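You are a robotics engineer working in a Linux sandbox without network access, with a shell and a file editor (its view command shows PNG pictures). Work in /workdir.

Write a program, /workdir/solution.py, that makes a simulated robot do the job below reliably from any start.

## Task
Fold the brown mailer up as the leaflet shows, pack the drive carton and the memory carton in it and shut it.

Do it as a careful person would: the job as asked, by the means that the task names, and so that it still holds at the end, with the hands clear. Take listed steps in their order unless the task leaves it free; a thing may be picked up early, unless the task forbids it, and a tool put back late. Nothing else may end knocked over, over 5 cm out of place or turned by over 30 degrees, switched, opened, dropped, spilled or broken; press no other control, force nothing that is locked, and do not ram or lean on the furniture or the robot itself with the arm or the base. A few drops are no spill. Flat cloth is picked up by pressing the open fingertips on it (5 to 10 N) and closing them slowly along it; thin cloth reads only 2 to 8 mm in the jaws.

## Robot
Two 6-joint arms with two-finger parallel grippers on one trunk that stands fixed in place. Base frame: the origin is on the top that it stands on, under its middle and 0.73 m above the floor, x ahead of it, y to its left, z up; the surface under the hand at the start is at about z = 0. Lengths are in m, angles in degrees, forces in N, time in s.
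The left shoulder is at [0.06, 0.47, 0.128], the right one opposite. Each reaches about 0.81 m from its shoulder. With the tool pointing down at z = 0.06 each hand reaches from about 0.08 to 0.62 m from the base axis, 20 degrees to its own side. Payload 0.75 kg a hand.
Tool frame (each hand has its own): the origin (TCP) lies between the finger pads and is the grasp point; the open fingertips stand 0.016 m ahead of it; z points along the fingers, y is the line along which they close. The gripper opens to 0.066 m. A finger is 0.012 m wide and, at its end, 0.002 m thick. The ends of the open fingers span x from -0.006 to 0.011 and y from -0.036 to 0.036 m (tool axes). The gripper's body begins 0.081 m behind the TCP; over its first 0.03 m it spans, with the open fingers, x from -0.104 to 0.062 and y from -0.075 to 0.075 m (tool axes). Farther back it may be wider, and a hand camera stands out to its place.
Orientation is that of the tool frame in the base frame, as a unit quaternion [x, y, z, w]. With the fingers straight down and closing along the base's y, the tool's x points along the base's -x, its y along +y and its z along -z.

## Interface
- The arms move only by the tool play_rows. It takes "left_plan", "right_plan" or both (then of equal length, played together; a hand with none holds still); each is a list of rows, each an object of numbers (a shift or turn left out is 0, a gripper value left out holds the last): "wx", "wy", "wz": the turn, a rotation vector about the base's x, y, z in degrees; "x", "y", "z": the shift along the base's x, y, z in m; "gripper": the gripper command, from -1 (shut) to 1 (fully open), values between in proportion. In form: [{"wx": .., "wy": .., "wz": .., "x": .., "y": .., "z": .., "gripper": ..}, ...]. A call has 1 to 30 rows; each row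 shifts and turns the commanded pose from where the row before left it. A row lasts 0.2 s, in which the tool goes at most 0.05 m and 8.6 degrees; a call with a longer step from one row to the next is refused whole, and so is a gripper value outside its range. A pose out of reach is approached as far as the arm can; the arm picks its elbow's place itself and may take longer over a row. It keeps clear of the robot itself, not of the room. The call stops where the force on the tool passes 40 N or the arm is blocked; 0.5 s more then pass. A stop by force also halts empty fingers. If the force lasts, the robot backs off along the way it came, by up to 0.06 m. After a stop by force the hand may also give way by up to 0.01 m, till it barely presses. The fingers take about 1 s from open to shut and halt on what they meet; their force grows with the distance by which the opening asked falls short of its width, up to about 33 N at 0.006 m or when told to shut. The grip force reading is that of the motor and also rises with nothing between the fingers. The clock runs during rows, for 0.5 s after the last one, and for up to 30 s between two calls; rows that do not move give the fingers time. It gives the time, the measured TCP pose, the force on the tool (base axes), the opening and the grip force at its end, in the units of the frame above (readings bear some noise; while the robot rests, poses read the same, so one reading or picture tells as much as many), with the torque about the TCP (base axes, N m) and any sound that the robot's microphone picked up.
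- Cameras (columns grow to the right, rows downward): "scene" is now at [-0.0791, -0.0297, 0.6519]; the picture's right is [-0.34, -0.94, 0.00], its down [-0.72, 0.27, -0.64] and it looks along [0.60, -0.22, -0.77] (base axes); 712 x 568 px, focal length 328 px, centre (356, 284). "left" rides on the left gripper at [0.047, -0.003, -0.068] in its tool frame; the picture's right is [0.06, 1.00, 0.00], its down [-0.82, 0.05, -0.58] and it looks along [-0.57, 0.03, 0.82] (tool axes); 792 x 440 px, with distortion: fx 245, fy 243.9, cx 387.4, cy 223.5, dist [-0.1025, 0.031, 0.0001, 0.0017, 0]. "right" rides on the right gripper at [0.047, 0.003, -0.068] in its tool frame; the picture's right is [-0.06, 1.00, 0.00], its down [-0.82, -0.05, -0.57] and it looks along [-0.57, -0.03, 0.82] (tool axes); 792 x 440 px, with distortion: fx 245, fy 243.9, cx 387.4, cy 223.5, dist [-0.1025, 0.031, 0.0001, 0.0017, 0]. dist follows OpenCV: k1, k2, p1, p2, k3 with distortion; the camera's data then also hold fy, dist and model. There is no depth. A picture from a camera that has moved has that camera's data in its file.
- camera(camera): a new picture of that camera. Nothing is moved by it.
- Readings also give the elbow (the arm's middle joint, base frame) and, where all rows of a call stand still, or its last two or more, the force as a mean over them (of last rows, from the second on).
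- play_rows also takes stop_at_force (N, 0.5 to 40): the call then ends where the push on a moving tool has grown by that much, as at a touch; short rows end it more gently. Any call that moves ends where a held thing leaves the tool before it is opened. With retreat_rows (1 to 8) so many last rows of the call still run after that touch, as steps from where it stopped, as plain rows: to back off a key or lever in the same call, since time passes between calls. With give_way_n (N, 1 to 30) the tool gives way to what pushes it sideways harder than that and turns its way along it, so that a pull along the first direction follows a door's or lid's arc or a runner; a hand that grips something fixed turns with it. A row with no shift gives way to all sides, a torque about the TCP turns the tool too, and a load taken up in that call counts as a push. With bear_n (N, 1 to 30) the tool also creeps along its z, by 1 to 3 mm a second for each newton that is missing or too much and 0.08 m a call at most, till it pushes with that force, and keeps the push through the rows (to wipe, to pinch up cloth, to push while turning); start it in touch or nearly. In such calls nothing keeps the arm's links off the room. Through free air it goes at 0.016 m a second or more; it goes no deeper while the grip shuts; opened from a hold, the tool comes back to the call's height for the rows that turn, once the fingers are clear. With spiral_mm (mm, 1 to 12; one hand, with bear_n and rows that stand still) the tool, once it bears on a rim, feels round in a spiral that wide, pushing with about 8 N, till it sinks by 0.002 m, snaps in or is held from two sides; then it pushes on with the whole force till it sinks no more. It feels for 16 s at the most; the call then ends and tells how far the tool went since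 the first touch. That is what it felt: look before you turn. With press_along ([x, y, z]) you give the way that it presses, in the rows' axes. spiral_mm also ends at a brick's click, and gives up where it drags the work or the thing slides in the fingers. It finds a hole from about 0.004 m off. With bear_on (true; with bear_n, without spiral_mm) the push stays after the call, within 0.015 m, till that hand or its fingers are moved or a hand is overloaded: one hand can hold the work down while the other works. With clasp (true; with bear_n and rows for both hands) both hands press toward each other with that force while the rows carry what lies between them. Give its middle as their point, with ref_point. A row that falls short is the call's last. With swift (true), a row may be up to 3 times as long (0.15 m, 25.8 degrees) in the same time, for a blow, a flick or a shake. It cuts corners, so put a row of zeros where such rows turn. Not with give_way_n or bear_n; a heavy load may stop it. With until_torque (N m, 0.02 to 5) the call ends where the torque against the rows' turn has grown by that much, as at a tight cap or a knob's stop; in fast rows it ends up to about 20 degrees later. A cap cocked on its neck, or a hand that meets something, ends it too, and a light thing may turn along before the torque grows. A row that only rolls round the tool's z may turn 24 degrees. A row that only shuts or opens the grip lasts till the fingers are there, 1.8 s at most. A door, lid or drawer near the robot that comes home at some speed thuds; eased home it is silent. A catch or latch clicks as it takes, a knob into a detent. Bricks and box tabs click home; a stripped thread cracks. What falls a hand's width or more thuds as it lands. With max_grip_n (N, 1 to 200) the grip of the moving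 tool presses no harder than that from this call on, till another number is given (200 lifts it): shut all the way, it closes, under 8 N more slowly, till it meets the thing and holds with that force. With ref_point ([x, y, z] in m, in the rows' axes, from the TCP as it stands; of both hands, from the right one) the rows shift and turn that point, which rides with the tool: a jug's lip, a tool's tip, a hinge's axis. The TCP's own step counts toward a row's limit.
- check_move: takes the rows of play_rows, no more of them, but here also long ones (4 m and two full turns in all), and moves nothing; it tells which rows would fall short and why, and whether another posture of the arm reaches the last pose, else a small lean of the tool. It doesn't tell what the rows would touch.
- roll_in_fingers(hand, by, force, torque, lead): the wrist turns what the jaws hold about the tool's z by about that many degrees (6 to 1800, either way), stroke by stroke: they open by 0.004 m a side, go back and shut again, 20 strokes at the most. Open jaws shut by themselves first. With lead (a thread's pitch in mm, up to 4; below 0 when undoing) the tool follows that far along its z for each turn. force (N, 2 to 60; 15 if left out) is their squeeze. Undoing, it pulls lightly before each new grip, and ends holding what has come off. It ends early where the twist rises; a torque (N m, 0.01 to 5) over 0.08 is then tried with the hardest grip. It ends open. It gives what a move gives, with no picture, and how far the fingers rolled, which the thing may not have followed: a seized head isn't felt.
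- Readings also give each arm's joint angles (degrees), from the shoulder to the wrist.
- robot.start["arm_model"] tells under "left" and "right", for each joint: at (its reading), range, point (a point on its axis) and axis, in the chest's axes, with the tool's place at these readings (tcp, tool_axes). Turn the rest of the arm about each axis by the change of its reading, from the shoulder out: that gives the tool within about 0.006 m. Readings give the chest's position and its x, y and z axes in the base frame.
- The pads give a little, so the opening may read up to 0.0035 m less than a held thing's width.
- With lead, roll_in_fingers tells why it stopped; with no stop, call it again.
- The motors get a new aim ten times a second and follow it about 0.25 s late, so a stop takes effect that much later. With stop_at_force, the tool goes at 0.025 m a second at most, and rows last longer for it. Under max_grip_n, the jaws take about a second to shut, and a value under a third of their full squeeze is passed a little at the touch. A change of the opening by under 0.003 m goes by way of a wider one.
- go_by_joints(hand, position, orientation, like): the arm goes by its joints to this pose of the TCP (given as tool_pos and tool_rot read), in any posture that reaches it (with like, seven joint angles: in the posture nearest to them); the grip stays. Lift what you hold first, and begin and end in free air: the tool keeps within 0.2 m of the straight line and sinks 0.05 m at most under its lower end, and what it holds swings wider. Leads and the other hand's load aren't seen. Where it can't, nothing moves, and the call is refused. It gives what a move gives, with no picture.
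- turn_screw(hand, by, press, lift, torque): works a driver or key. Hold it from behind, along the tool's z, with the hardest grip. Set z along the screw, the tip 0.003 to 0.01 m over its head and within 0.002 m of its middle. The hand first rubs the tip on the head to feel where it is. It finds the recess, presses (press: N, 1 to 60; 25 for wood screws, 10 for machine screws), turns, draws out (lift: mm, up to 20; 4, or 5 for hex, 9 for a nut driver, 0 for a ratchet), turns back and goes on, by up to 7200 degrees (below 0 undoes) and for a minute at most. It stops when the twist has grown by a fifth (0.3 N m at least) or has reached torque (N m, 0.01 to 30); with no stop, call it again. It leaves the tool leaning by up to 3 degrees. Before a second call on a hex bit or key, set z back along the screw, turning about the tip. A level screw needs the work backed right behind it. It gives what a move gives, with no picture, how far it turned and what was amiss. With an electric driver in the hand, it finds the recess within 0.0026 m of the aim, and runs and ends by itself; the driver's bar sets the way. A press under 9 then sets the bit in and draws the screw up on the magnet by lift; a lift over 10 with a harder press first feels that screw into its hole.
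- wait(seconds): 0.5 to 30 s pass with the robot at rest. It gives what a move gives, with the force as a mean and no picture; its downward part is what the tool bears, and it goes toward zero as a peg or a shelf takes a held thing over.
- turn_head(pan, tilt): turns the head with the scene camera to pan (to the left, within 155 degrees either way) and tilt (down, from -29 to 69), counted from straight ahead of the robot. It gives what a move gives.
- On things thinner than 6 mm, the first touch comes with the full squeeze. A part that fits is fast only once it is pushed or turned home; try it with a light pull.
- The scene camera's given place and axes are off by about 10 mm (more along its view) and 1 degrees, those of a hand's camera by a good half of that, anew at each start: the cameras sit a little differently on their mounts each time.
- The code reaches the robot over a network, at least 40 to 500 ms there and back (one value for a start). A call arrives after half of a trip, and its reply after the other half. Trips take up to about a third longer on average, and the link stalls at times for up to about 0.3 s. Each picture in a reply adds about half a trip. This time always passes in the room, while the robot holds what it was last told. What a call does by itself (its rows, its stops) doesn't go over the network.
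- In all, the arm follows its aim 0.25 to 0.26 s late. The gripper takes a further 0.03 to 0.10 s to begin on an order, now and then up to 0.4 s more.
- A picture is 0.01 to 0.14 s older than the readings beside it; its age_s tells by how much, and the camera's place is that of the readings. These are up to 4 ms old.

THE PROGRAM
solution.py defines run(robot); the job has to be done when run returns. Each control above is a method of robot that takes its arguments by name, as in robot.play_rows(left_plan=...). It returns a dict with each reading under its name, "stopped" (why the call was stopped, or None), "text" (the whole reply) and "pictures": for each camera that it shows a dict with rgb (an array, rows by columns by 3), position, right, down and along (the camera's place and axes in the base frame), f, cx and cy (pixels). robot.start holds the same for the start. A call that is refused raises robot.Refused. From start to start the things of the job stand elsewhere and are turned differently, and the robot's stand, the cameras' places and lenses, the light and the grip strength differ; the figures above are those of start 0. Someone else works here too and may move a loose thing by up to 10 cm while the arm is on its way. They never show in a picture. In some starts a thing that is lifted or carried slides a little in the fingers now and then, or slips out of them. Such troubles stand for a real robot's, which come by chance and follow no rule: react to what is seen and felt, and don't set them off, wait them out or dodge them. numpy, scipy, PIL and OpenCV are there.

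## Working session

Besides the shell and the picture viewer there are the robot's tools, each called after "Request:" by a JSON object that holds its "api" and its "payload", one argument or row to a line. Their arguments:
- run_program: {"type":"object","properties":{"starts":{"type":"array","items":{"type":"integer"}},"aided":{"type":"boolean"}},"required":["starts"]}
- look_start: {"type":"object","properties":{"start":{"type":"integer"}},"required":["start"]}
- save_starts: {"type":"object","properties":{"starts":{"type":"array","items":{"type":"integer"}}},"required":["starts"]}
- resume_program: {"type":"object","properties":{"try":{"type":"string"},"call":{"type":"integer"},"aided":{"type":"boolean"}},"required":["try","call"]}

Start 0 reads:
clock: 0.0
left_tool_pos: [0.3535, 0.0287, 0.2054]
left_tool_rot: [0.001, 1.0, 0.007, -0.004]
left_wrist_force: [0.0, -0.3, -0.2]
left_ft_torque: [-0.04, -0.01, 0.0]
left_opening: 0.0659
left_grasp_force: 0.1
left_joint angles: [56.4, 44.0, 0.0, 25.9, 0.0, 110.9, 56.3]
left_elbow: [0.1998, 0.263, 0.303]
right_tool_pos: [0.3324, -0.2546, 0.2813]
right_tool_rot: [-0.001, 1.0, -0.004, -0.004]
right_wrist_force: [-0.1, 0.2, -0.5]
right_ft_torque: [-0.05, 0.01, -0.01]
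right_opening: 0.066
right_grasp_force: 0.1
right_joint angles: [38.4, -1.1, 0.0, 81.2, 0.0, 100.5, 38.3]
right_elbow: [0.0996, -0.4377, 0.4283]
chest position: [0.0001, -0.0001, 0.1281]
chest axes: [[1.0, -0.0002, 0.0], [0.0002, 1.0, 0.0], [0.0, 0.0, 1.0]]
head pan, tilt: [-20.2, 50.4]
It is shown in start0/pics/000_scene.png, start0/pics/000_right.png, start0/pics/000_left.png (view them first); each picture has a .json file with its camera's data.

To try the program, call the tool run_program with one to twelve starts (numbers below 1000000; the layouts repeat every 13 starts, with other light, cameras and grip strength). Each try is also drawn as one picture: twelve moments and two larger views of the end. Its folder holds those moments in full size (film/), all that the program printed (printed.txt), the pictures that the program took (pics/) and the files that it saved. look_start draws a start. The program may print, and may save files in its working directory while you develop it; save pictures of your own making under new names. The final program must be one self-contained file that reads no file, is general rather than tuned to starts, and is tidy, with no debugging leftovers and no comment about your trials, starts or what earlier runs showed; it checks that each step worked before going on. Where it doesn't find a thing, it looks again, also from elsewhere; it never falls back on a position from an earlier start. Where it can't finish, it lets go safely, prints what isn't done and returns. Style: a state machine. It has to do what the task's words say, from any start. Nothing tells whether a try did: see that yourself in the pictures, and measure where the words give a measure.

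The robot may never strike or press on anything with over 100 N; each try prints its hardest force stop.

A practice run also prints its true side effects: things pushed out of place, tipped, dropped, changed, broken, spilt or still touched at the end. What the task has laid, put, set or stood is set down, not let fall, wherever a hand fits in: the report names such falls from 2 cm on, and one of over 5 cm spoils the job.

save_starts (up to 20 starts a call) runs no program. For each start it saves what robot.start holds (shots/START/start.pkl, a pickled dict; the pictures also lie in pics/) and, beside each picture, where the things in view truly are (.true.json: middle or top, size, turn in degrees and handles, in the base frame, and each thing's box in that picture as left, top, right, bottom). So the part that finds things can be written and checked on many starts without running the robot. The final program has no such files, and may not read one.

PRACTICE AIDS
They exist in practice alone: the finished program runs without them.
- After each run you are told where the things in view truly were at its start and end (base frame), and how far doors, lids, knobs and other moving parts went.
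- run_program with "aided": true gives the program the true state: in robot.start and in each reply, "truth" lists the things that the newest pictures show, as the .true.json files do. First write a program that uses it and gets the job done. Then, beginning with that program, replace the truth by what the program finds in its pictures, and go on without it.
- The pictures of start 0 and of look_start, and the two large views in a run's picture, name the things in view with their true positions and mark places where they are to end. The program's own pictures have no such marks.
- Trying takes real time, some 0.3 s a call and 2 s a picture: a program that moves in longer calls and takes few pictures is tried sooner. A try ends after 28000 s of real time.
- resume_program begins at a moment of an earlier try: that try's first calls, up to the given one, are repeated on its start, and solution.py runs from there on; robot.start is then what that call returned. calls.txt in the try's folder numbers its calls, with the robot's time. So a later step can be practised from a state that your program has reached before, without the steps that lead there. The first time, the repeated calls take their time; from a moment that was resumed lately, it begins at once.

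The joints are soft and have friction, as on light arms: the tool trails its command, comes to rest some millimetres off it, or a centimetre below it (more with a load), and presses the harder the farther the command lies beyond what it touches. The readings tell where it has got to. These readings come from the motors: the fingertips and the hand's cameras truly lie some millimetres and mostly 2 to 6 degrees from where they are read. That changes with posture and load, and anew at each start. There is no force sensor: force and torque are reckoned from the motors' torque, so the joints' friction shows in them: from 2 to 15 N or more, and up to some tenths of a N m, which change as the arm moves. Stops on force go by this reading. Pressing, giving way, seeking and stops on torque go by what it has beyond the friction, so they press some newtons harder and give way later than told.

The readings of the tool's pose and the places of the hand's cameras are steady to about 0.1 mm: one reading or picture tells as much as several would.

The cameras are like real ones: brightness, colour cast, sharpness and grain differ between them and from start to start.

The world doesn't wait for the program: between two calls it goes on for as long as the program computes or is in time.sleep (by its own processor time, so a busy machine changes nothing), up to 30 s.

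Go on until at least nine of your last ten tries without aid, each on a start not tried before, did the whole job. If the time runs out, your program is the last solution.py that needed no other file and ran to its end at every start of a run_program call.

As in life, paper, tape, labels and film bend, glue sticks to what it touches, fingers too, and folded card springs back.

```bash
cd /workdir; ls -laR . | head -50; cat start0/pics/*.json; nproc; free -g; python3 -c "import cv2, numpy, scipy; print(cv2.__version__, numpy.__version__, scipy.__version__)"; pip list 2>/dev/null
```

```text
.:
total 16
drwxr-xr-x  4 agent agent 4096 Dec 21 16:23 .
drwxr-xr-x 22 root  root  4096 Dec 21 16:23 ..
drwxr-xr-x  2 agent agent 4096 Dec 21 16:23 pics
drwxr-xr-x  3 agent agent 4096 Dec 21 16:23 start0

./pics:
total 8
drwxr-xr-x 2 agent agent 4096 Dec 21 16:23 .
drwxr-xr-x 4 agent agent 4096 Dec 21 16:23 ..

./start0:
total 12
drwxr-xr-x 3 agent agent 4096 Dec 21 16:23 .
drwxr-xr-x 4 agent agent 4096 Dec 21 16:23 ..
drwxr-xr-x 2 agent agent 4096 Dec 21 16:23 pics

./start0/pics:
total 1364
drwxr-xr-x 2 agent agent   4096 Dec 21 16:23 .
drwxr-xr-x 3 agent agent   4096 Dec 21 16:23 ..
-rw-r--r-- 1 agent agent    273 Jan  1  1970 000_left.json
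-rw-r--r-- 1 agent agent 411891 Jan  1  1970 000_left.png
-rw-r--r-- 1 agent agent    278 Jan  1  1970 000_right.json
-rw-r--r-- 1 agent agent 417756 Jan  1  1970 000_right.png
-rw-r--r-- 1 agent agent    201 Jan  1  1970 000_scene.json
-rw-r--r-- 1 agent agent 544458 Jan  1  1970 000_scene.png
{"position": [0.3066, 0.0247, 0.2732], "right": [-0.0576, 0.9982, 0.0134], "down": [0.821, 0.0398, 0.5694], "along": [0.5679, 0.0437, -0.822], "f": 245.0, "cx": 387.4, "cy": 223.5, "fy": 243.9, "dist": [-0.1025, 0.031, 0.0001, 0.0017, 0], "model": "radial", "age_s": 0.022}{"position": [0.2859, -0.2517, 0.3496], "right": [0.0589, 0.9982, -0.0075], "down": [0.8203, -0.0441, 0.5702], "along": [0.5689, -0.0398, -0.8215], "f": 245.0, "cx": 387.4, "cy": 223.5, "fy": 243.9, "dist": [-0.1025, 0.031, 0.0001, 0.0017, 0], "model": "radial", "age_s": 0.029}{"position": [-0.0791, -0.0297, 0.6519], "right": [-0.3449, -0.9386, 0.0], "down": [-0.7234, 0.2658, -0.6372], "along": [0.5981, -0.2198, -0.7707], "f": 327.7, "cx": 356.0, "cy": 284.0, "age_s": 0.048}2
               total        used        free      shared  buff/cache   available
Mem:               3           0           3           0           0           3
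Swap:              0           0           0
4.12.0 2.3.5 1.16.1
```

View /workdir/start0/pics/000_scene.png

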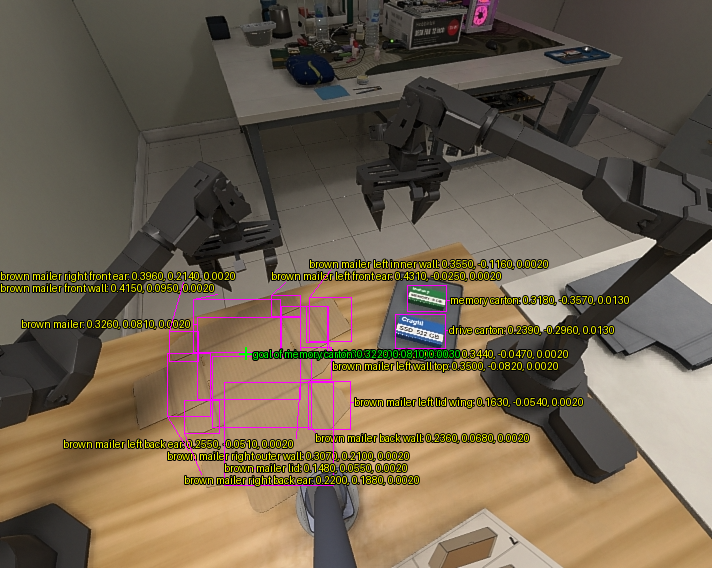

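View /workdir/start0/pics/000_right.png

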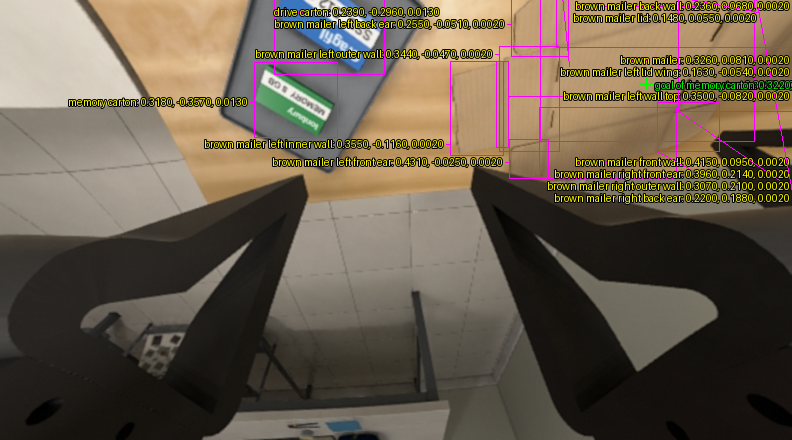

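View /workdir/start0/pics/000_left.png

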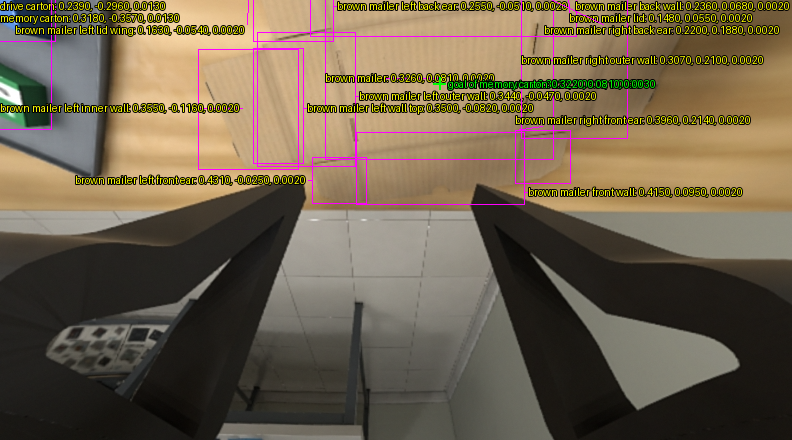

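Request:
{"api": "save_starts", "payload": {
  "starts": [0,1,2,3,4,5,6,7,8,9,10,11,12]
}}

```text
shots/0: start.pkl, pics/000_scene.true.json, pics/000_right.true.json, pics/000_left.true.json
shots/1: start.pkl, pics/000_scene.true.json, pics/000_right.true.json, pics/000_left.true.json
shots/2: start.pkl, pics/000_scene.true.json, pics/000_right.true.json, pics/000_left.true.json
shots/3: start.pkl, pics/000_scene.true.json, pics/000_right.true.json, pics/000_left.true.json
shots/4: start.pkl, pics/000_scene.true.json, pics/000_right.true.json, pics/000_left.true.json
shots/5: start.pkl, pics/000_scene.true.json, pics/000_right.true.json, pics/000_left.true.json
shots/6: start.pkl, pics/000_scene.true.json, pics/000_right.true.json, pics/000_left.true.json
shots/7: start.pkl, pics/000_scene.true.json, pics/000_right.true.json, pics/000_left.true.json
shots/8: start.pkl, pics/000_scene.true.json, pics/000_right.true.json, pics/000_left.true.json
shots/9: start.pkl, pics/000_scene.true.json, pics/000_right.true.json, pics/000_left.true.json
shots/10: start.pkl, pics/000_scene.true.json, pics/000_right.true.json, pics/000_left.true.json
shots/11: start.pkl, pics/000_scene.true.json, pics/000_right.true.json, pics/000_left.true.json
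shots/12: start.pkl, pics/000_scene.true.json, pics/000_right.true.json, pics/000_left.true.json
```

```bash
cd /workdir; ls -R shots/0; cat shots/0/pics/000_scene.true.json; python3 -c "
import pickle
d=pickle.load(open('shots/0/start.pkl','rb'))
for k,v in d.items():
    if k=='pictures':
        for c,p in v.items(): print(c,{a:(b if a!='rgb' else b.shape) for a,b in p.items()})
    else: print(k,':',v)
"
```

```text
shots/0:
pics
start.pkl

shots/0/pics:
000_left.json
000_left.png
000_left.true.json
000_right.json
000_right.png
000_right.true.json
000_scene.json
000_scene.png
000_scene.true.json
{"time_s": 0.0, "things": [{"name": "brown mailer", "centre": [0.326, 0.081, 0.002], "size": [0.196, 0.118, 0.003], "yaw": 98.0, "tilt": 0, "foot_top_z": [0.0, 0.003], "box": [197, 317, 300, 399]}, {"name": "drive carton", "centre": [0.239, -0.296, 0.013], "size": [0.104, 0.054, 0.018], "yaw": -128.0, "tilt": 0, "foot_top_z": [0.004, 0.022], "box": [395, 314, 445, 348]}, {"name": "brown mailer inside", "top": [0.322, 0.081, 0.003], "size": [0.152, 0.091], "yaw": 98.0}, {"name": "memory carton", "centre": [0.318, -0.357, 0.013], "size": [0.088, 0.046, 0.017], "yaw": -128.0, "tilt": 0, "foot_top_z": [0.004, 0.021], "box": [407, 285, 446, 311]}, {"name": "brown mailer left outer wall", "centre": [0.344, -0.047, 0.002], "moves": "turns", "axis": [-0.99, -0.15, 0.0], "pivot": [0.34, -0.016, 0.002], "now": -0.0, "shut_open": [90.0, 0.0], "box": [281, 306, 327, 356]}, {"name": "brown mailer front wall", "centre": [0.415, 0.095, 0.002], "moves": "turns", "axis": [0.15, -0.99, 0.0], "pivot": [0.384, 0.09, 0.002], "now": 0.0, "shut_open": [90.0, 0.0], "box": [193, 299, 280, 352]}, {"name": "brown mailer left front ear", "centre": [0.431, -0.025, 0.002], "handles": [[0.431, -0.047, 0.002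]], "moves": "turns", "axis": [-0.99, -0.15, 0.0], "pivot": [0.43, 0.001, 0.002], "now": -0.0, "shut_open": [90.0, 0.0], "box": [271, 295, 300, 316]}, {"name": "brown mailer left wall top", "centre": [0.35, -0.082, 0.002], "moves": "turns", "axis": [-0.99, -0.15, 0.0], "pivot": [0.349, -0.078, 0.002], "now": 0.0, "shut_open": [90.0, 0.0], "box": [306, 306, 328, 342]}, {"name": "brown mailer back wall", "centre": [0.236, 0.068, 0.002], "moves": "turns", "axis": [-0.15, 0.99, 0.0], "pivot": [0.267, 0.073, 0.002], "now": -0.0, "shut_open": [90.0, 0.0], "box": [212, 356, 311, 427]}, {"name": "brown mailer left back ear", "centre": [0.255, -0.051, 0.002], "handles": [[0.262, -0.071, 0.002]], "moves": "turns", "axis": [-0.99, -0.15, 0.0], "pivot": [0.249, -0.026, 0.002], "now": 0.0, "shut_open": [90.0, 0.0], "box": [300, 347, 331, 379]}, {"name": "brown mailer left inner wall", "centre": [0.355, -0.116, 0.002], "handles": [[0.358, -0.139, 0.002]], "moves": "turns", "axis": [-0.99, -0.15, 0.0], "pivot": [0.35, -0.085, 0.002], "now": 0.0, "shut_open": [90.0, 0.0], "box": [309, 297, 351, 341]}, {"name": "brown mailer right outer wall", "centre": [0.307, 0.21, 0.002], "moves": "turns", "axis": [0.99, 0.15, 0.0], "pivot": [0.311, 0.179, 0.002], "now": -0.0, "shut_open": [90.0, 0.0], "box": [167, 353, 210, 416]}, {"name": "brown mailer right front ear", "centre": [0.396, 0.214, 0.002], "handles": [[0.389, 0.234, 0.002]], "moves": "turns", "axis": [0.99, 0.15, 0.0], "pivot": [0.402, 0.189, 0.002], "now": -0.0, "shut_open": [90.0, 0.0], "box": [169, 331, 198, 361]}, {"name": "brown mailer left lid wing", "centre": [0.163, -0.054, 0.002], "handles": [[0.155, -0.078, 0.002]], "moves": "turns", "axis": [-0.99, -0.15, 0.0], "pivot": [0.162, -0.03, 0.002], "now": 0.0, "shut_open": [90.0, 0.0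], "box": [308, 381, 350, 429]}, {"name": "brown mailer lid", "centre": [0.148, 0.055, 0.002], "moves": "turns", "axis": [-0.15, 0.99, 0.0], "pivot": [0.205, 0.064, 0.002], "now": -0.0, "shut_open": [90.0, 0.0], "box": [224, 382, 333, 485]}, {"name": "brown mailer right back ear", "centre": [0.22, 0.188, 0.002], "handles": [[0.221, 0.209, 0.002]], "moves": "turns", "axis": [0.99, 0.15, 0.0], "pivot": [0.222, 0.162, 0.002], "now": 0.0, "shut_open": [90.0, 0.0], "box": [184, 400, 219, 433]}]}stopped : None
text : clock: 0.0
left_tool_pos: [0.3535, 0.0287, 0.2054]
left_tool_rot: [0.001, 1.0, 0.007, -0.004]
left_wrist_force: [0.0, -0.3, -0.2]
left_ft_torque: [-0.04, -0.01, 0.0]
left_opening: 0.0659
left_grasp_force: 0.1
left_joint angles: [56.4, 44.0, 0.0, 25.9, 0.0, 110.9, 56.3]
left_elbow: [0.1998, 0.263, 0.303]
right_tool_pos: [0.3324, -0.2546, 0.2813]
right_tool_rot: [-0.001, 1.0, -0.004, -0.004]
right_wrist_force: [-0.1, 0.2, -0.5]
right_ft_torque: [-0.05, 0.01, -0.01]
right_opening: 0.066
right_grasp_force: 0.1
right_joint angles: [38.4, -1.1, 0.0, 81.2, 0.0, 100.5, 38.3]
right_elbow: [0.0996, -0.4377, 0.4283]
chest position: [0.0001, -0.0001, 0.1281]
chest axes: [[1.0, -0.0002, 0.0], [0.0002, 1.0, 0.0], [0.0, 0.0, 1.0]]
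head pan, tilt: [-20.2, 50.4]
clock : 0.0
left_tool_pos : [0.3535, 0.0287, 0.2054]
left_tool_rot : [0.001, 1.0, 0.007, -0.004]
left_wrist_force : [0.0, -0.3, -0.2]
left_ft_torque : [-0.04, -0.01, 0.0]
left_opening : 0.0659
left_grasp_force : 0.1
left_joint angles : [56.4, 44.0, 0.0, 25.9, 0.0, 110.9, 56.3]
left_elbow : [0.1998, 0.263, 0.303]
right_tool_pos : [0.3324, -0.2546, 0.2813]
right_tool_rot : [-0.001, 1.0, -0.004, -0.004]
right_wrist_force : [-0.1, 0.2, -0.5]
right_ft_torque : [-0.05, 0.01, -0.01]
right_opening : 0.066
right_grasp_force : 0.1
right_joint angles : [38.4, -1.1, 0.0, 81.2, 0.0, 100.5, 38.3]
right_elbow : [0.0996, -0.4377, 0.4283]
chest position : [0.0001, -0.0001, 0.1281]
chest axes : [[1.0, -0.0002, 0.0], [0.0002, 1.0, 0.0], [0.0, 0.0, 1.0]]
head pan, tilt : [-20.2, 50.4]
scene {'position': array([-0.0791, -0.0297,  0.6519]), 'right': array([-0.3449, -0.9386,  0.    ]), 'down': array([-0.7234,  0.2658, -0.6372]), 'along': array([ 0.5981, -0.2198, -0.7707]), 'f': 327.7, 'cx': 356.0, 'cy': 284.0, 'age_s': 0.048, 'rgb': (568, 712, 3)}
right {'position': array([ 0.2859, -0.2517,  0.3496]), 'right': array([ 0.0589,  0.9982, -0.0075]), 'down': array([ 0.8203, -0.0441,  0.5702]), 'along': array([ 0.5689, -0.0398, -0.8215]), 'f': 245.0, 'cx': 387.4, 'cy': 223.5, 'fy': 243.9, 'dist': array([-1.025e-01,  3.100e-02,  1.000e-04,  1.700e-03,  0.000e+00]), 'model': 'radial', 'age_s': 0.029, 'rgb': (440, 792, 3)}
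left {'position': array([0.3066, 0.0247, 0.2732]), 'right': array([-0.0576,  0.9982,  0.0134]), 'down': array([0.821 , 0.0398, 0.5694]), 'along': array([ 0.5679,  0.0437, -0.822 ]), 'f': 245.0, 'cx': 387.4, 'cy': 223.5, 'fy': 243.9, 'dist': array([-1.025e-01,  3.100e-02,  1.000e-04,  1.700e-03,  0.000e+00]), 'model': 'radial', 'age_s': 0.022, 'rgb': (440, 792, 3)}
arm_model : {'left': {'at': [56.41, 44.04, 0.0, 25.95, -0.01, 110.93, 56.25], 'range': [[-175.0, 175.0], [-104.0, 70.0], [0.0, 0.0], [2.0, 178.0], [-175.0, 175.0], [-105.0, 126.0], [-175.0, 175.0]], 'point': [[0.06, 0.47, -0.048], [0.06, 0.47, 0.0], [0.06, 0.47, 0.0], [0.1991, 0.2606, 0.1743], [0.3031, 0.1041, 0.2428], [0.355, 0.0258, 0.277], [0.3541, 0.0272, 0.1723]], 'axis': [[0.0, 0.0, -1.0], [0.833, 0.5533, 0.0], [0.0, 0.0, 0.0], [0.833, 0.5533, 0.0], [-0.5199, 0.7827, -0.3423], [0.8329, 0.5534, 0.0002], [0.0087, -0.0134, 0.9999]], 'slides': [False, False, False, False, False, False, False], 'tcp': [0.3534, 0.0285, 0.0773], 'tool_axes': [[-1.0, 0.0018, 0.008], [0.0019, 0.9999, 0.0134], [-0.0079, 0.0134, -0.9999]]}, 'right': {'at': [38.38, -1.09, 0.0, 81.16, -0.03, 100.53, 38.26], 'range': [[-175.0, 175.0], [-104.0, 70.0], [0.0, 0.0], [2.0, 178.0], [-175.0, 175.0], [-105.0, 126.0], [-175.0, 175.0]], 'point': [[0.06, -0.47, -0.048], [0.06, -0.47, 0.0], [0.06, -0.47, 0.0], [0.1022, -0.4366, 0.3011], [0.2566, -0.3143, 0.3356], [0.3338, -0.2531, 0.3529], [0.333, -0.2538, 0.2482]], 'axis': [[0.0, 0.0, 1.0], [-0.6208, 0.7839, 0.0], [0.0, 0.0, 0.0], [-0.6208, 0.7839, 0.0], [0.7722, 0.6115, 0.1726], [-0.6208, 0.784, -0.0005], [-0.0078, -0.0068, -0.9999]], 'slides': [False, False, False, False, False, False, False], 'tcp': [0.3324, -0.2545, 0.1532], 'tool_axes': [[-1.0, -0.0012, 0.007], [-0.0013, 1.0, -0.0068], [-0.007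, -0.0068, -1.0]]}}
```

View /workdir/shots/0/pics/000_scene.png

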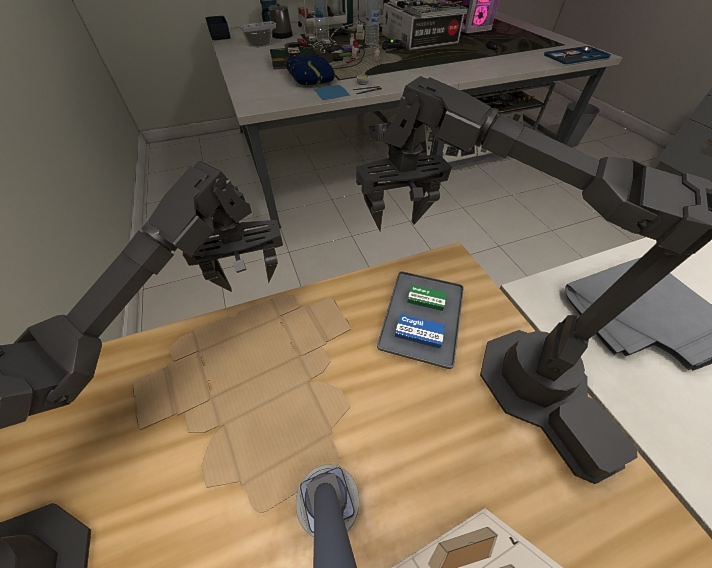

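```bash
cd /workdir; python3 -c "
from PIL import Image
ims=[Image.open(f'shots/{i}/pics/000_scene.png') for i in range(1,13)]
for k in range(2):
    W=Image.new('RGB',(712*3,568*2))
    for j,im in enumerate(ims[k*6:k*6+6]): W.paste(im,(712*(j%3),568*(j//3)))
    W.save(f'pics/ov{k}.png')
"
python3 -c "
import json
for i in range(13):
    seen={}
    for c in ['scene','left','right']:
        for t in json.load(open(f'shots/{i}/pics/000_{c}.true.json'))['things']: seen[t['name']]=t
    print(i,len(seen))
    for n,t in seen.items():
        if 'moves' not in t: print('   ',n,t.get('centre',t.get('top')),t.get('size'),t.get('yaw'))
"
```

```text
0 16
    brown mailer [0.326, 0.081, 0.002] [0.196, 0.118, 0.003] 98.0
    drive carton [0.239, -0.296, 0.013] [0.104, 0.054, 0.018] -128.0
    brown mailer inside [0.322, 0.081, 0.003] [0.152, 0.091] 98.0
    memory carton [0.318, -0.357, 0.013] [0.088, 0.046, 0.017] -128.0
1 13
    brown mailer [0.221, 0.018, 0.002] [0.196, 0.118, 0.003] 58.0
    drive carton [0.23, -0.295, 0.013] [0.104, 0.054, 0.018] -134.0
    brown mailer inside [0.218, 0.02, 0.003] [0.152, 0.091] 58.0
    memory carton [0.302, -0.365, 0.013] [0.088, 0.046, 0.017] -134.0
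    order tray [0.266, -0.33, 0.006] [0.17, 0.24, 0.012] -134.0
2 16
    brown mailer [0.324, 0.054, 0.002] [0.196, 0.118, 0.003] 74.0
    drive carton [0.316, -0.419, 0.013] [0.104, 0.054, 0.018] 103.0
    brown mailer inside [0.32, 0.056, 0.003] [0.152, 0.091] 74.0
    memory carton [0.218, -0.441, 0.013] [0.088, 0.046, 0.017] 103.0
3 16
    brown mailer [0.349, 0.031, 0.002] [0.196, 0.118, 0.003] 109.0
    drive carton [0.272, -0.437, 0.013] [0.104, 0.054, 0.018] 27.0
    brown mailer inside [0.345, 0.029, 0.003] [0.152, 0.091] 109.0
    memory carton [0.228, -0.347, 0.013] [0.088, 0.046, 0.017] 27.0
    order tray [0.25, -0.392, 0.006] [0.17, 0.24, 0.012] 27.0
4 16
    brown mailer [0.24, 0.087, 0.002] [0.196, 0.118, 0.003] 93.0
    drive carton [0.236, -0.3, 0.013] [0.104, 0.054, 0.018] -154.0
    brown mailer inside [0.236, 0.087, 0.003] [0.152, 0.091] 93.0
    memory carton [0.28, -0.39, 0.013] [0.088, 0.046, 0.017] -154.0
    order tray [0.258, -0.345, 0.006] [0.17, 0.24, 0.012] -154.0
5 16
    brown mailer [0.293, 0.042, 0.002] [0.196, 0.118, 0.003] 109.0
    drive carton [0.312, -0.38, 0.013] [0.104, 0.054, 0.018] 166.0
    brown mailer inside [0.289, 0.041, 0.003] [0.152, 0.091] 109.0
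    memory carton [0.288, -0.477, 0.013] [0.088, 0.046, 0.017] 166.0
    order tray [0.3, -0.429, 0.006] [0.17, 0.24, 0.012] 166.0
6 15
    brown mailer [0.252, 0.035, 0.002] [0.196, 0.118, 0.003] 128.0
    drive carton [0.238, -0.41, 0.013] [0.104, 0.054, 0.018] 0.0
    brown mailer inside [0.249, 0.033, 0.003] [0.152, 0.091] 128.0
    memory carton [0.238, -0.31, 0.013] [0.088, 0.046, 0.017] 0.0
    order tray [0.238, -0.36, 0.006] [0.17, 0.24, 0.012] 0.0
7 15
    brown mailer [0.337, 0.013, 0.002] [0.196, 0.118, 0.003] 102.0
    drive carton [0.237, -0.361, 0.013] [0.104, 0.054, 0.018] -138.0
    brown mailer inside [0.333, 0.012, 0.003] [0.152, 0.091] 102.0
    memory carton [0.305, -0.435, 0.013] [0.088, 0.046, 0.017] -138.0
    order tray [0.271, -0.398, 0.006] [0.17, 0.24, 0.012] -138.0
8 15
    brown mailer [0.331, 0.002, 0.002] [0.196, 0.118, 0.003] 82.0
    drive carton [0.315, -0.391, 0.013] [0.104, 0.054, 0.018] 81.0
    brown mailer inside [0.327, 0.003, 0.003] [0.152, 0.091] 82.0
    memory carton [0.216, -0.375, 0.013] [0.088, 0.046, 0.017] 81.0
    order tray [0.266, -0.383, 0.006] [0.17, 0.24, 0.012] 81.0
9 16
    brown mailer [0.237, 0.065, 0.002] [0.196, 0.118, 0.003] 115.0
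    drive carton [0.278, -0.294, 0.013] [0.104, 0.054, 0.018] 156.0
    brown mailer inside [0.233, 0.064, 0.003] [0.152, 0.091] 115.0
    memory carton [0.237, -0.386, 0.013] [0.088, 0.046, 0.017] 156.0
    order tray [0.257, -0.34, 0.006] [0.17, 0.24, 0.012] 156.0
10 16
    brown mailer [0.331, 0.054, 0.002] [0.196, 0.118, 0.003] 88.0
    drive carton [0.14, -0.302, 0.013] [0.104, 0.054, 0.018] -94.0
    brown mailer inside [0.327, 0.054, 0.003] [0.152, 0.091] 88.0
    memory carton [0.24, -0.309, 0.013] [0.088, 0.046, 0.017] -94.0
11 16
    brown mailer [0.255, 0.075, 0.002] [0.196, 0.118, 0.003] 70.0
    drive carton [0.23, -0.284, 0.013] [0.104, 0.054, 0.018] -150.0
    brown mailer inside [0.251, 0.076, 0.003] [0.152, 0.091] 70.0
    memory carton [0.28, -0.371, 0.013] [0.088, 0.046, 0.017] -150.0
    order tray [0.255, -0.328, 0.006] [0.17, 0.24, 0.012] -150.0
12 16
    brown mailer [0.215, 0.014, 0.002] [0.196, 0.118, 0.003] 103.0
    drive carton [0.262, -0.32, 0.013] [0.104, 0.054, 0.018] 93.0
    brown mailer inside [0.211, 0.013, 0.003] [0.152, 0.091] 103.0
    memory carton [0.162, -0.324, 0.013] [0.088, 0.046, 0.017] 93.0
```

View /workdir/pics/ov0.png

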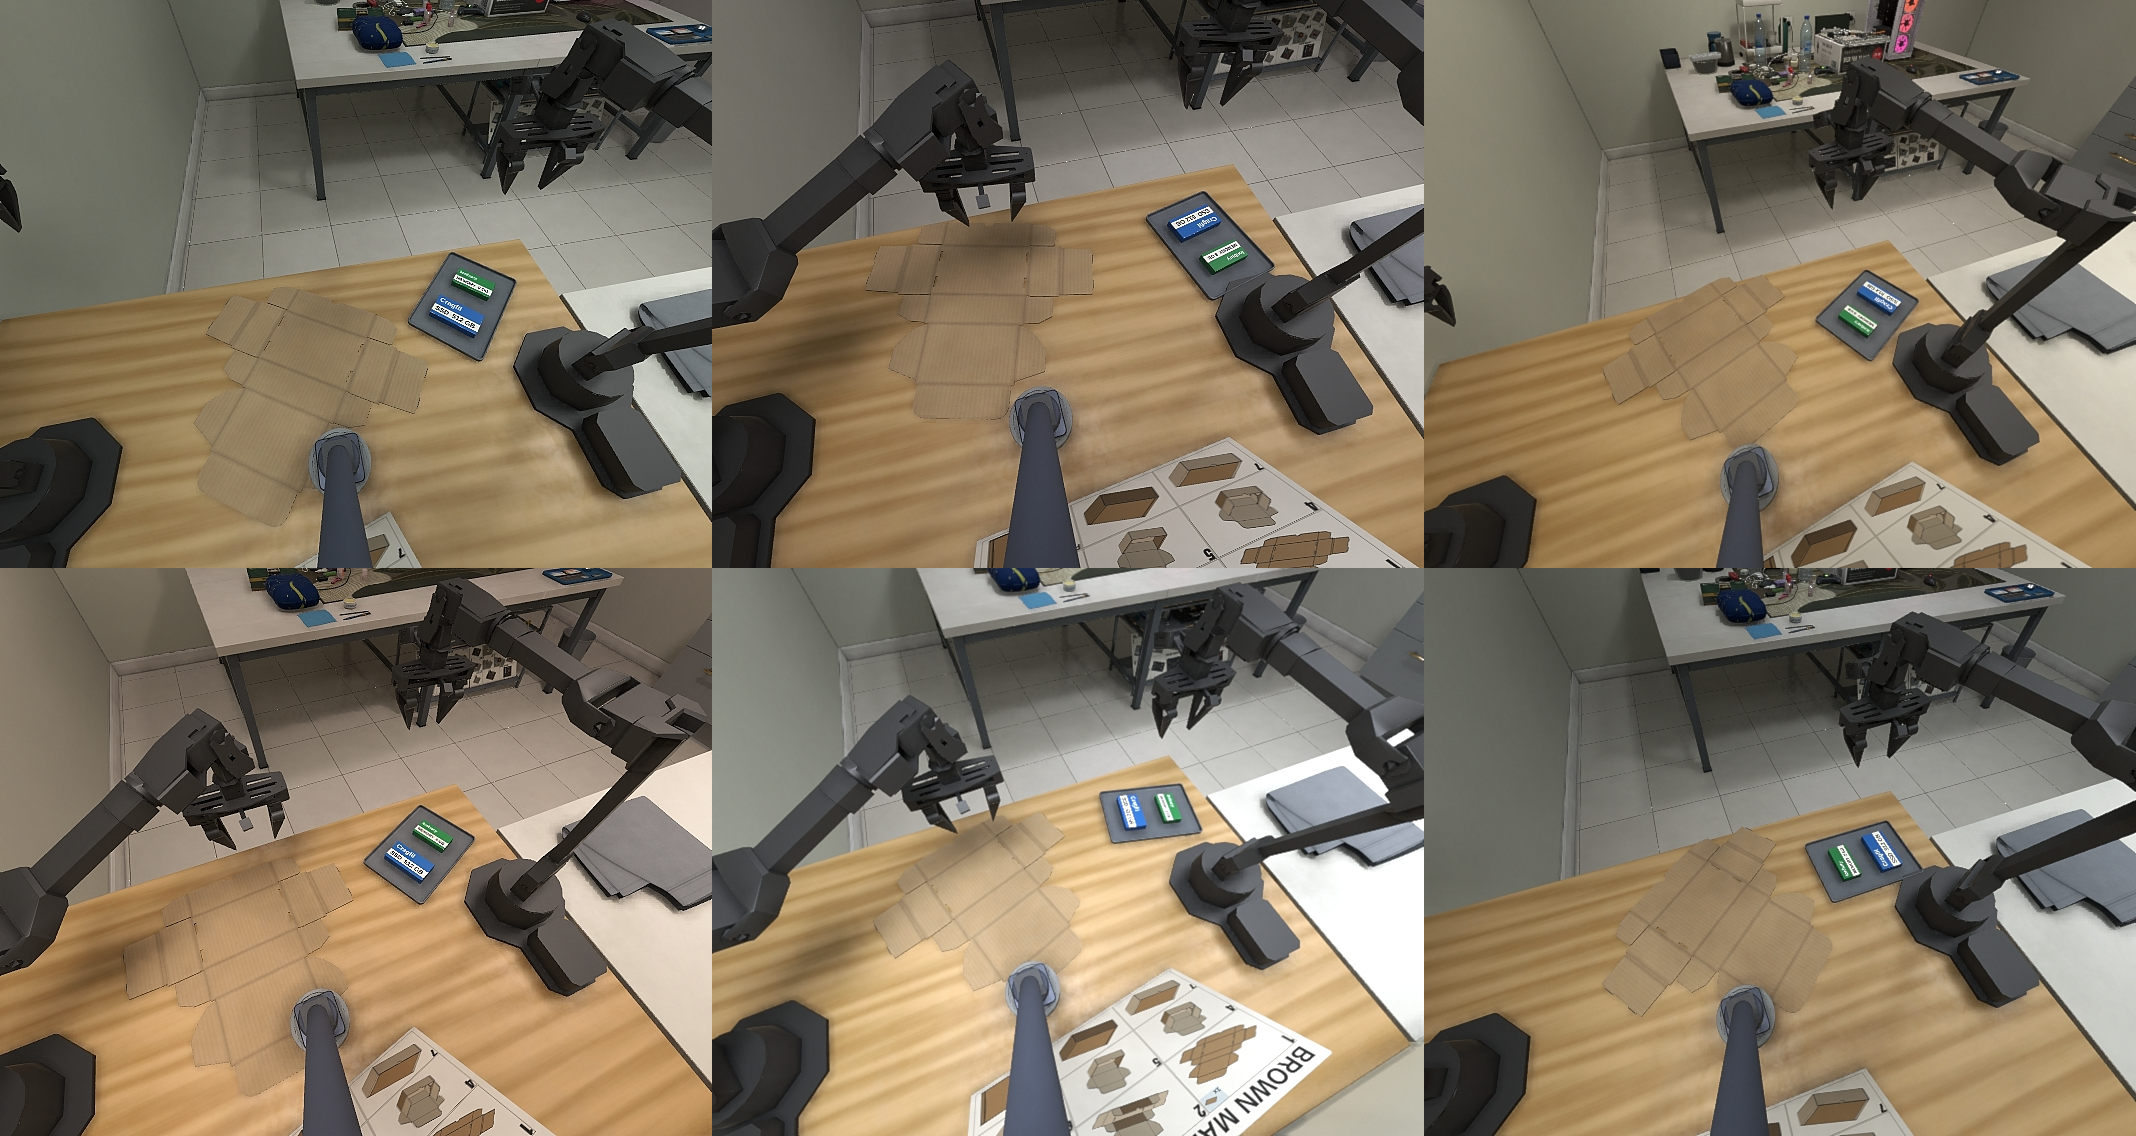

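View /workdir/pics/ov1.png

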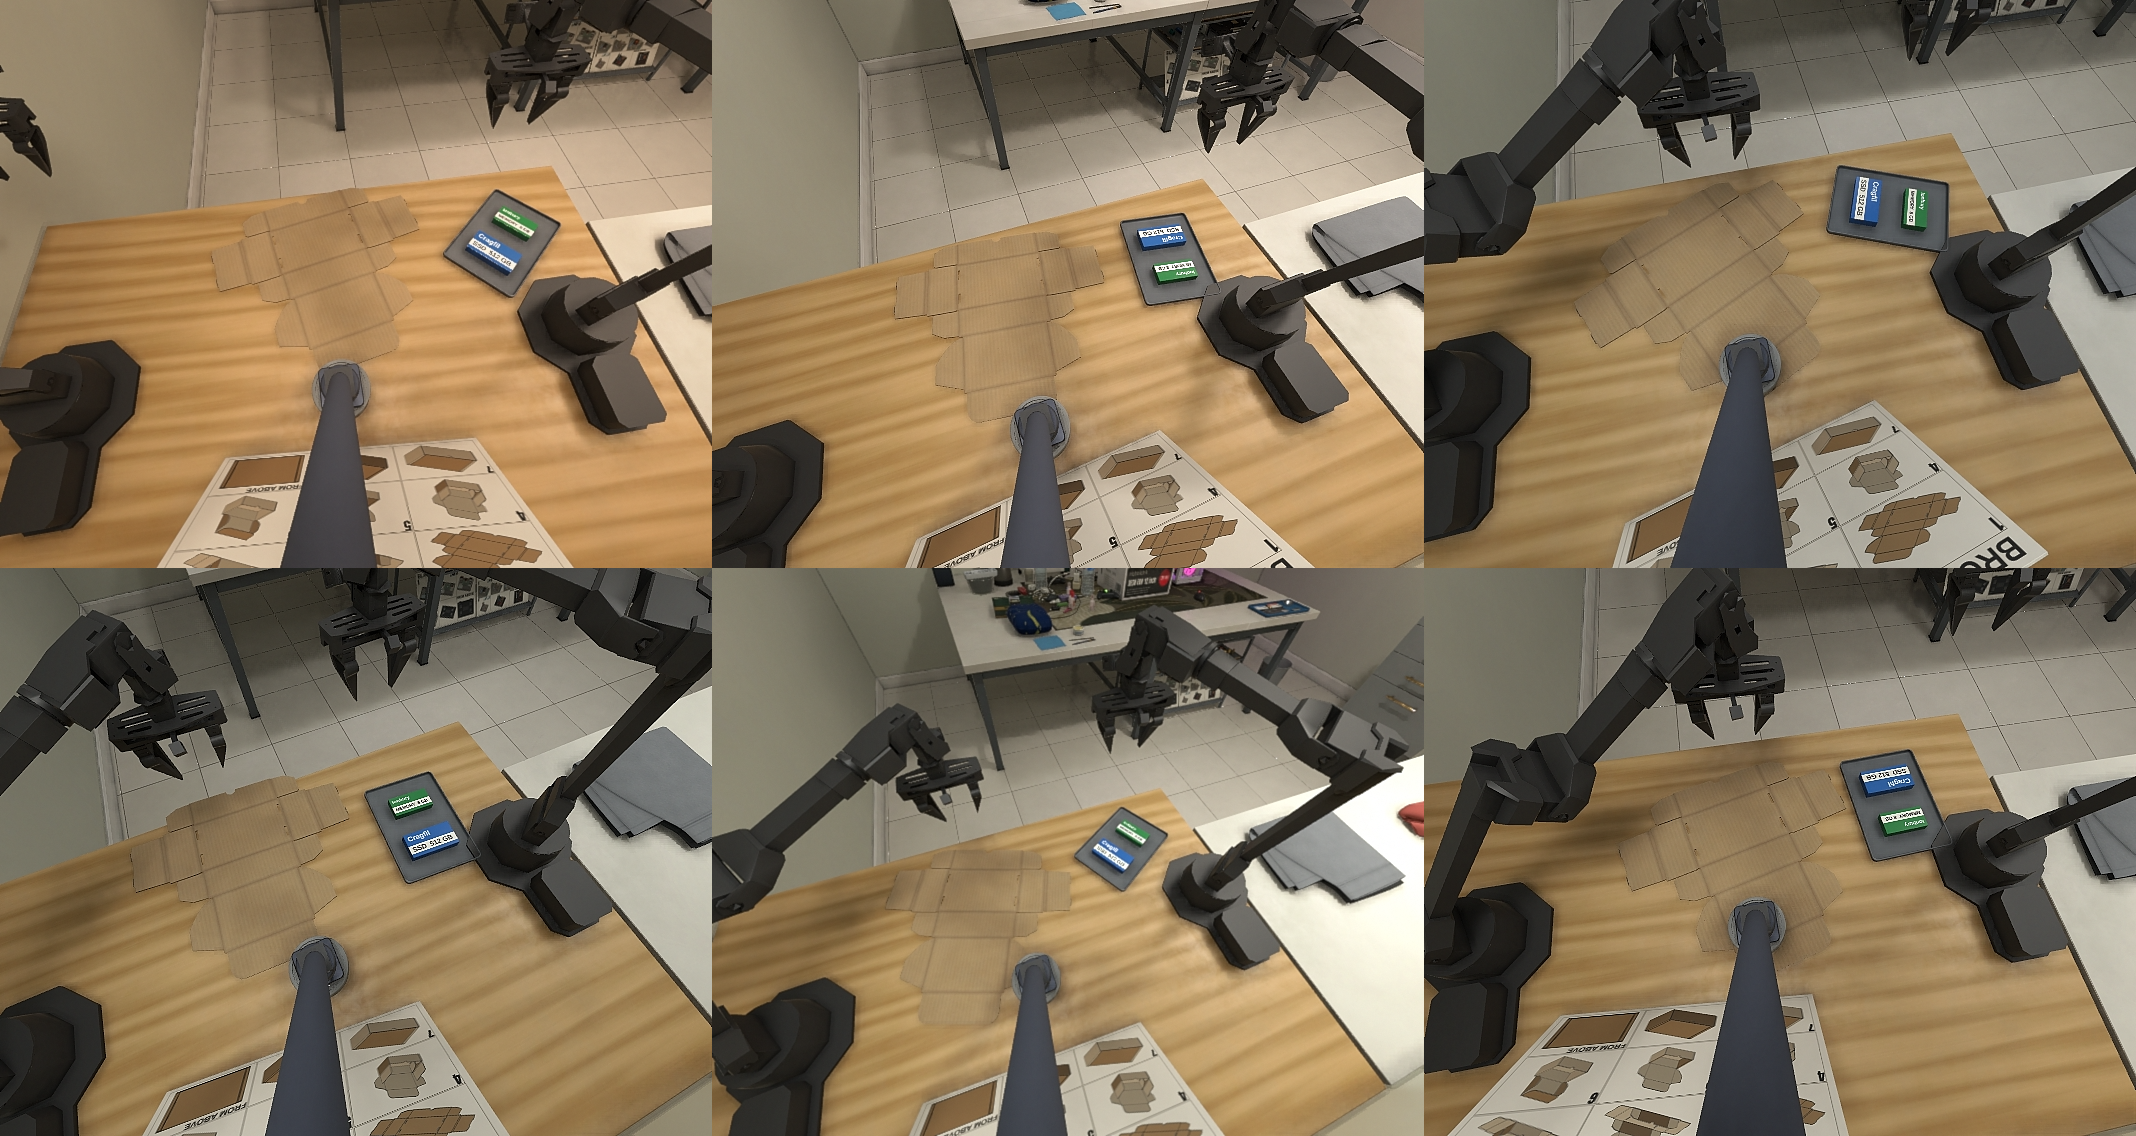

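```bash
cd /workdir; cat > solution.py <<'EOF'
import numpy as np
def run(robot):
    print(robot.start.keys())
    for t in robot.start.get('truth',[]): print(t)
    for pan,tilt in [(-140,69),(150,69),(0,60),(0,69)]:
        r=robot.turn_head(pan=pan,tilt=tilt)
        print(r['text'], r['pictures'].keys())
        r=robot.camera(camera='scene')
        print(r['text'], r['pictures'].keys())
        for t in r.get('truth',[]): print(t)
EOF
```

```text
(no output)
```

Request:
{"api": "run_program", "payload": {
  "starts": [0],
  "aided": true
}}

```text
start 0: the program ran to its end; ended at 12 s after 8 calls; force stops 0; side effects: none; picture: runs/002_start0/film.png
truly, at the start (base frame, m): brown mailer middle [0.326, 0.081, 0.002], turned 98.0 degrees; drive carton middle [0.239, -0.296, 0.013], turned -128.0 degrees; brown mailer inside top [0.322, 0.081, 0.003], turned 98.0 degrees; memory carton middle [0.318, -0.357, 0.013], turned -128.0 degrees; brown mailer left outer wall middle [0.344, -0.047, 0.002], turned to -0.0 degrees (shut 90.0, open 0.0); brown mailer front wall middle [0.415, 0.095, 0.002], turned to 0.0 degrees (shut 90.0, open 0.0); brown mailer left front ear middle [0.431, -0.025, 0.002], turned to -0.0 degrees (shut 90.0, open 0.0); brown mailer left wall top middle [0.35, -0.082, 0.002], turned to 0.0 degrees (shut 90.0, open 0.0); brown mailer back wall middle [0.236, 0.068, 0.002], turned to -0.0 degrees (shut 90.0, open 0.0); brown mailer left back ear middle [0.255, -0.051, 0.002], turned to 0.0 degrees (shut 90.0, open 0.0); brown mailer left inner wall middle [0.355, -0.116, 0.002], turned to 0.0 degrees (shut 90.0, open 0.0); brown mailer right outer wall middle [0.307, 0.21, 0.002], turned to -0.0 degrees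 (shut 90.0, open 0.0); brown mailer right front ear middle [0.396, 0.214, 0.002], turned to -0.0 degrees (shut 90.0, open 0.0); brown mailer left lid wing middle [0.163, -0.054, 0.002], turned to 0.0 degrees (shut 90.0, open 0.0); brown mailer lid middle [0.148, 0.055, 0.002], turned to -0.0 degrees (shut 90.0, open 0.0); brown mailer right back ear middle [0.22, 0.188, 0.002], turned to 0.0 degrees (shut 90.0, open 0.0)
truly, at the end (base frame, m): brown mailer middle [0.326, 0.081, 0.002], turned 98.0 degrees; drive carton middle [0.239, -0.296, 0.013], turned -128.0 degrees; brown mailer inside top [0.322, 0.081, 0.003], turned 98.0 degrees; memory carton middle [0.318, -0.357, 0.013], turned -128.0 degrees; brown mailer left outer wall middle [0.344, -0.047, 0.002], turned to -0.0 degrees (shut 90.0, open 0.0); brown mailer front wall middle [0.415, 0.095, 0.002], turned to 0.0 degrees (shut 90.0, open 0.0); brown mailer left front ear middle [0.431, -0.025, 0.002], turned to -0.0 degrees (shut 90.0, open 0.0); brown mailer left wall top middle [0.35, -0.082, 0.002], turned to 0.0 degrees (shut 90.0, open 0.0); brown mailer back wall middle [0.236, 0.068, 0.002], turned to -0.0 degrees (shut 90.0, open 0.0); brown mailer left back ear middle [0.255, -0.051, 0.002], turned to 0.0 degrees (shut 90.0, open 0.0); brown mailer left inner wall middle [0.355, -0.116, 0.002], turned to 0.0 degrees (shut 90.0, open 0.0); brown mailer right outer wall middle [0.307, 0.21, 0.002], turned to -0.0 degrees (shut 90.0, open 0.0); brown mailer right front ear middle [0.396, 0.214, 0.002], turned to -0.0 degrees (shut 90.0, open 0.0); brown mailer lid middle [0.148, 0.055, 0.002], turned to -0.0 degrees (shut 90.0, open 0.0); brown mailer left lid wing middle [0.163, -0.054, 0.002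], turned to 0.0 degrees (shut 90.0, open 0.0); brown mailer right back ear middle [0.22, 0.188, 0.002], turned to 0.0 degrees (shut 90.0, open 0.0)
truly, parts that move: brown mailer left outer wall turns from 90 (shut) to 0 (open) degrees: -0 at the start, -0 to -0 on the way, -0 at the end; brown mailer front wall turns from 90 (shut) to 0 (open) degrees: 0 at the start, 0 to 0 on the way, 0 at the end; brown mailer left front ear turns from 90 (shut) to 0 (open) degrees: -0 at the start, -0 to -0 on the way, -0 at the end; brown mailer left wall top turns from 90 (shut) to 0 (open) degrees: 0 at the start, 0 to 0 on the way, 0 at the end; brown mailer back wall turns from 90 (shut) to 0 (open) degrees: -0 at the start, -0 to -0 on the way, -0 at the end; brown mailer left back ear turns from 90 (shut) to 0 (open) degrees: 0 at the start, 0 to 0 on the way, 0 at the end; brown mailer left inner wall turns from 90 (shut) to 0 (open) degrees: 0 at the start, 0 to 0 on the way, 0 at the end; brown mailer right outer wall turns from 90 (shut) to 0 (open) degrees: -0 at the start, -0 to -0 on the way, -0 at the end
: [0.004, 0.021]}
{'name': 'brown mailer left outer wall', 'centre': [0.344, -0.047, 0.002], 'moves': 'turns', 'axis': [-0.99, -0.15, 0.0], 'pivot': [0.34, -0.016, 0.002], 'now': -0.0, 'shut_open': [90.0, 0.0]}
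{'name': 'brown mailer front wall', 'centre': [0.415, 0.095, 0.002], 'moves': 'turns', 'axis': [0.15, -0.99, 0.0], 'pivot': [0.384, 0.09, 0.002], 'now': 0.0, 'shut_open': [90.0, 0.0]}
{'name': 'brown mailer left front ear', 'centre': [0.431, -0.025, 0.002], 'handles': [[0.431, -0.047, 0.002]], 'moves': 'turns', 'axis': [-0.99, -0.15, 0.0], 'pivot': [0.43, 0.001, 0.002], 'now': -0.0, 'shut_open': [90.0, 0.0]}
{'name': 'brown mailer left wall top', 'centre': [0.35, -0.082, 0.002], 'moves': 'turns', 'axis': [-0.99, -0.15, 0.0], 'pivot': [0.349, -0.078, 0.002], 'now': 0.0, 'shut_open': [90.0, 0.0]}
{'name': 'brown mailer back wall', 'centre': [0.236, 0.068, 0.002], 'moves': 'turns', 'axis': [-0.15, 0.99, 0.0], 'pivot': [0.267, 0.073, 0.002], 'now': -0.0, 'shut_open': [90.0, 0.0]}
{'name': 'brown mailer left back ear', 'centre': [0.255, -0.051, 0.002], 'handles': [[0.262, -0.071, 0.002]], 'moves': 'turns', 'axis': [-0.99, -0.15, 0.0], 'pivot': [0.249, -0.026, 0.002], 'now': 0.0, 'shut_open': [90.0, 0.0]}
{'name': 'brown mailer left inner wall', 'centre': [0.355, -0.116, 0.002], 'handles': [[0.358, -0.139, 0.002]], 'moves': 'turns', 'axis': [-0.99, -0.15, 0.0], 'pivot': [0.35, -0.085, 0.002], 'now': 0.0, 'shut_open': [90.0, 0.0]}
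{'name': 'brown mailer right outer wall', 'centre': [0.307, 0.21, 0.002], 'moves': 'turns', 'axis': [0.99, 0.15, 0.0], 'pivot': [0.311, 0.179, 0.002], 'now': -0.0, 'shut_open': [90.0, 0.0]}
{'name': 'brown mailer right front ear', 'centre': [0.396, 0.214, 0.002], 'handles': [[0.389, 0.234, 0.002]], 'moves': 'turns', 'axis': [0.99, 0.15, 0.0], 'pivot': [0.402, 0.189, 0.002], 'now': -0.0, 'shut_open': [90.0, 0.0]}
{'name': 'brown mailer lid', 'centre': [0.148, 0.055, 0.002], 'moves': 'turns', 'axis': [-0.15, 0.99, 0.0], 'pivot': [0.205, 0.064, 0.002], 'now': -0.0, 'shut_open': [90.0, 0.0]}
{'name': 'brown mailer left lid wing', 'centre': [0.163, -0.054, 0.002], 'handles': [[0.155, -0.078, 0.002]], 'moves': 'turns', 'axis': [-0.99, -0.15, 0.0], 'pivot': [0.162, -0.03, 0.002], 'now': 0.0, 'shut_open': [90.0, 0.0]}
{'name': 'brown mailer right back ear', 'centre': [0.22, 0.188, 0.002], 'handles': [[0.221, 0.209, 0.002]], 'moves': 'turns', 'axis': [0.99, 0.15, 0.0], 'pivot': [0.222, 0.162, 0.002], 'now': 0.0, 'shut_open': [90.0, 0.0]}
```

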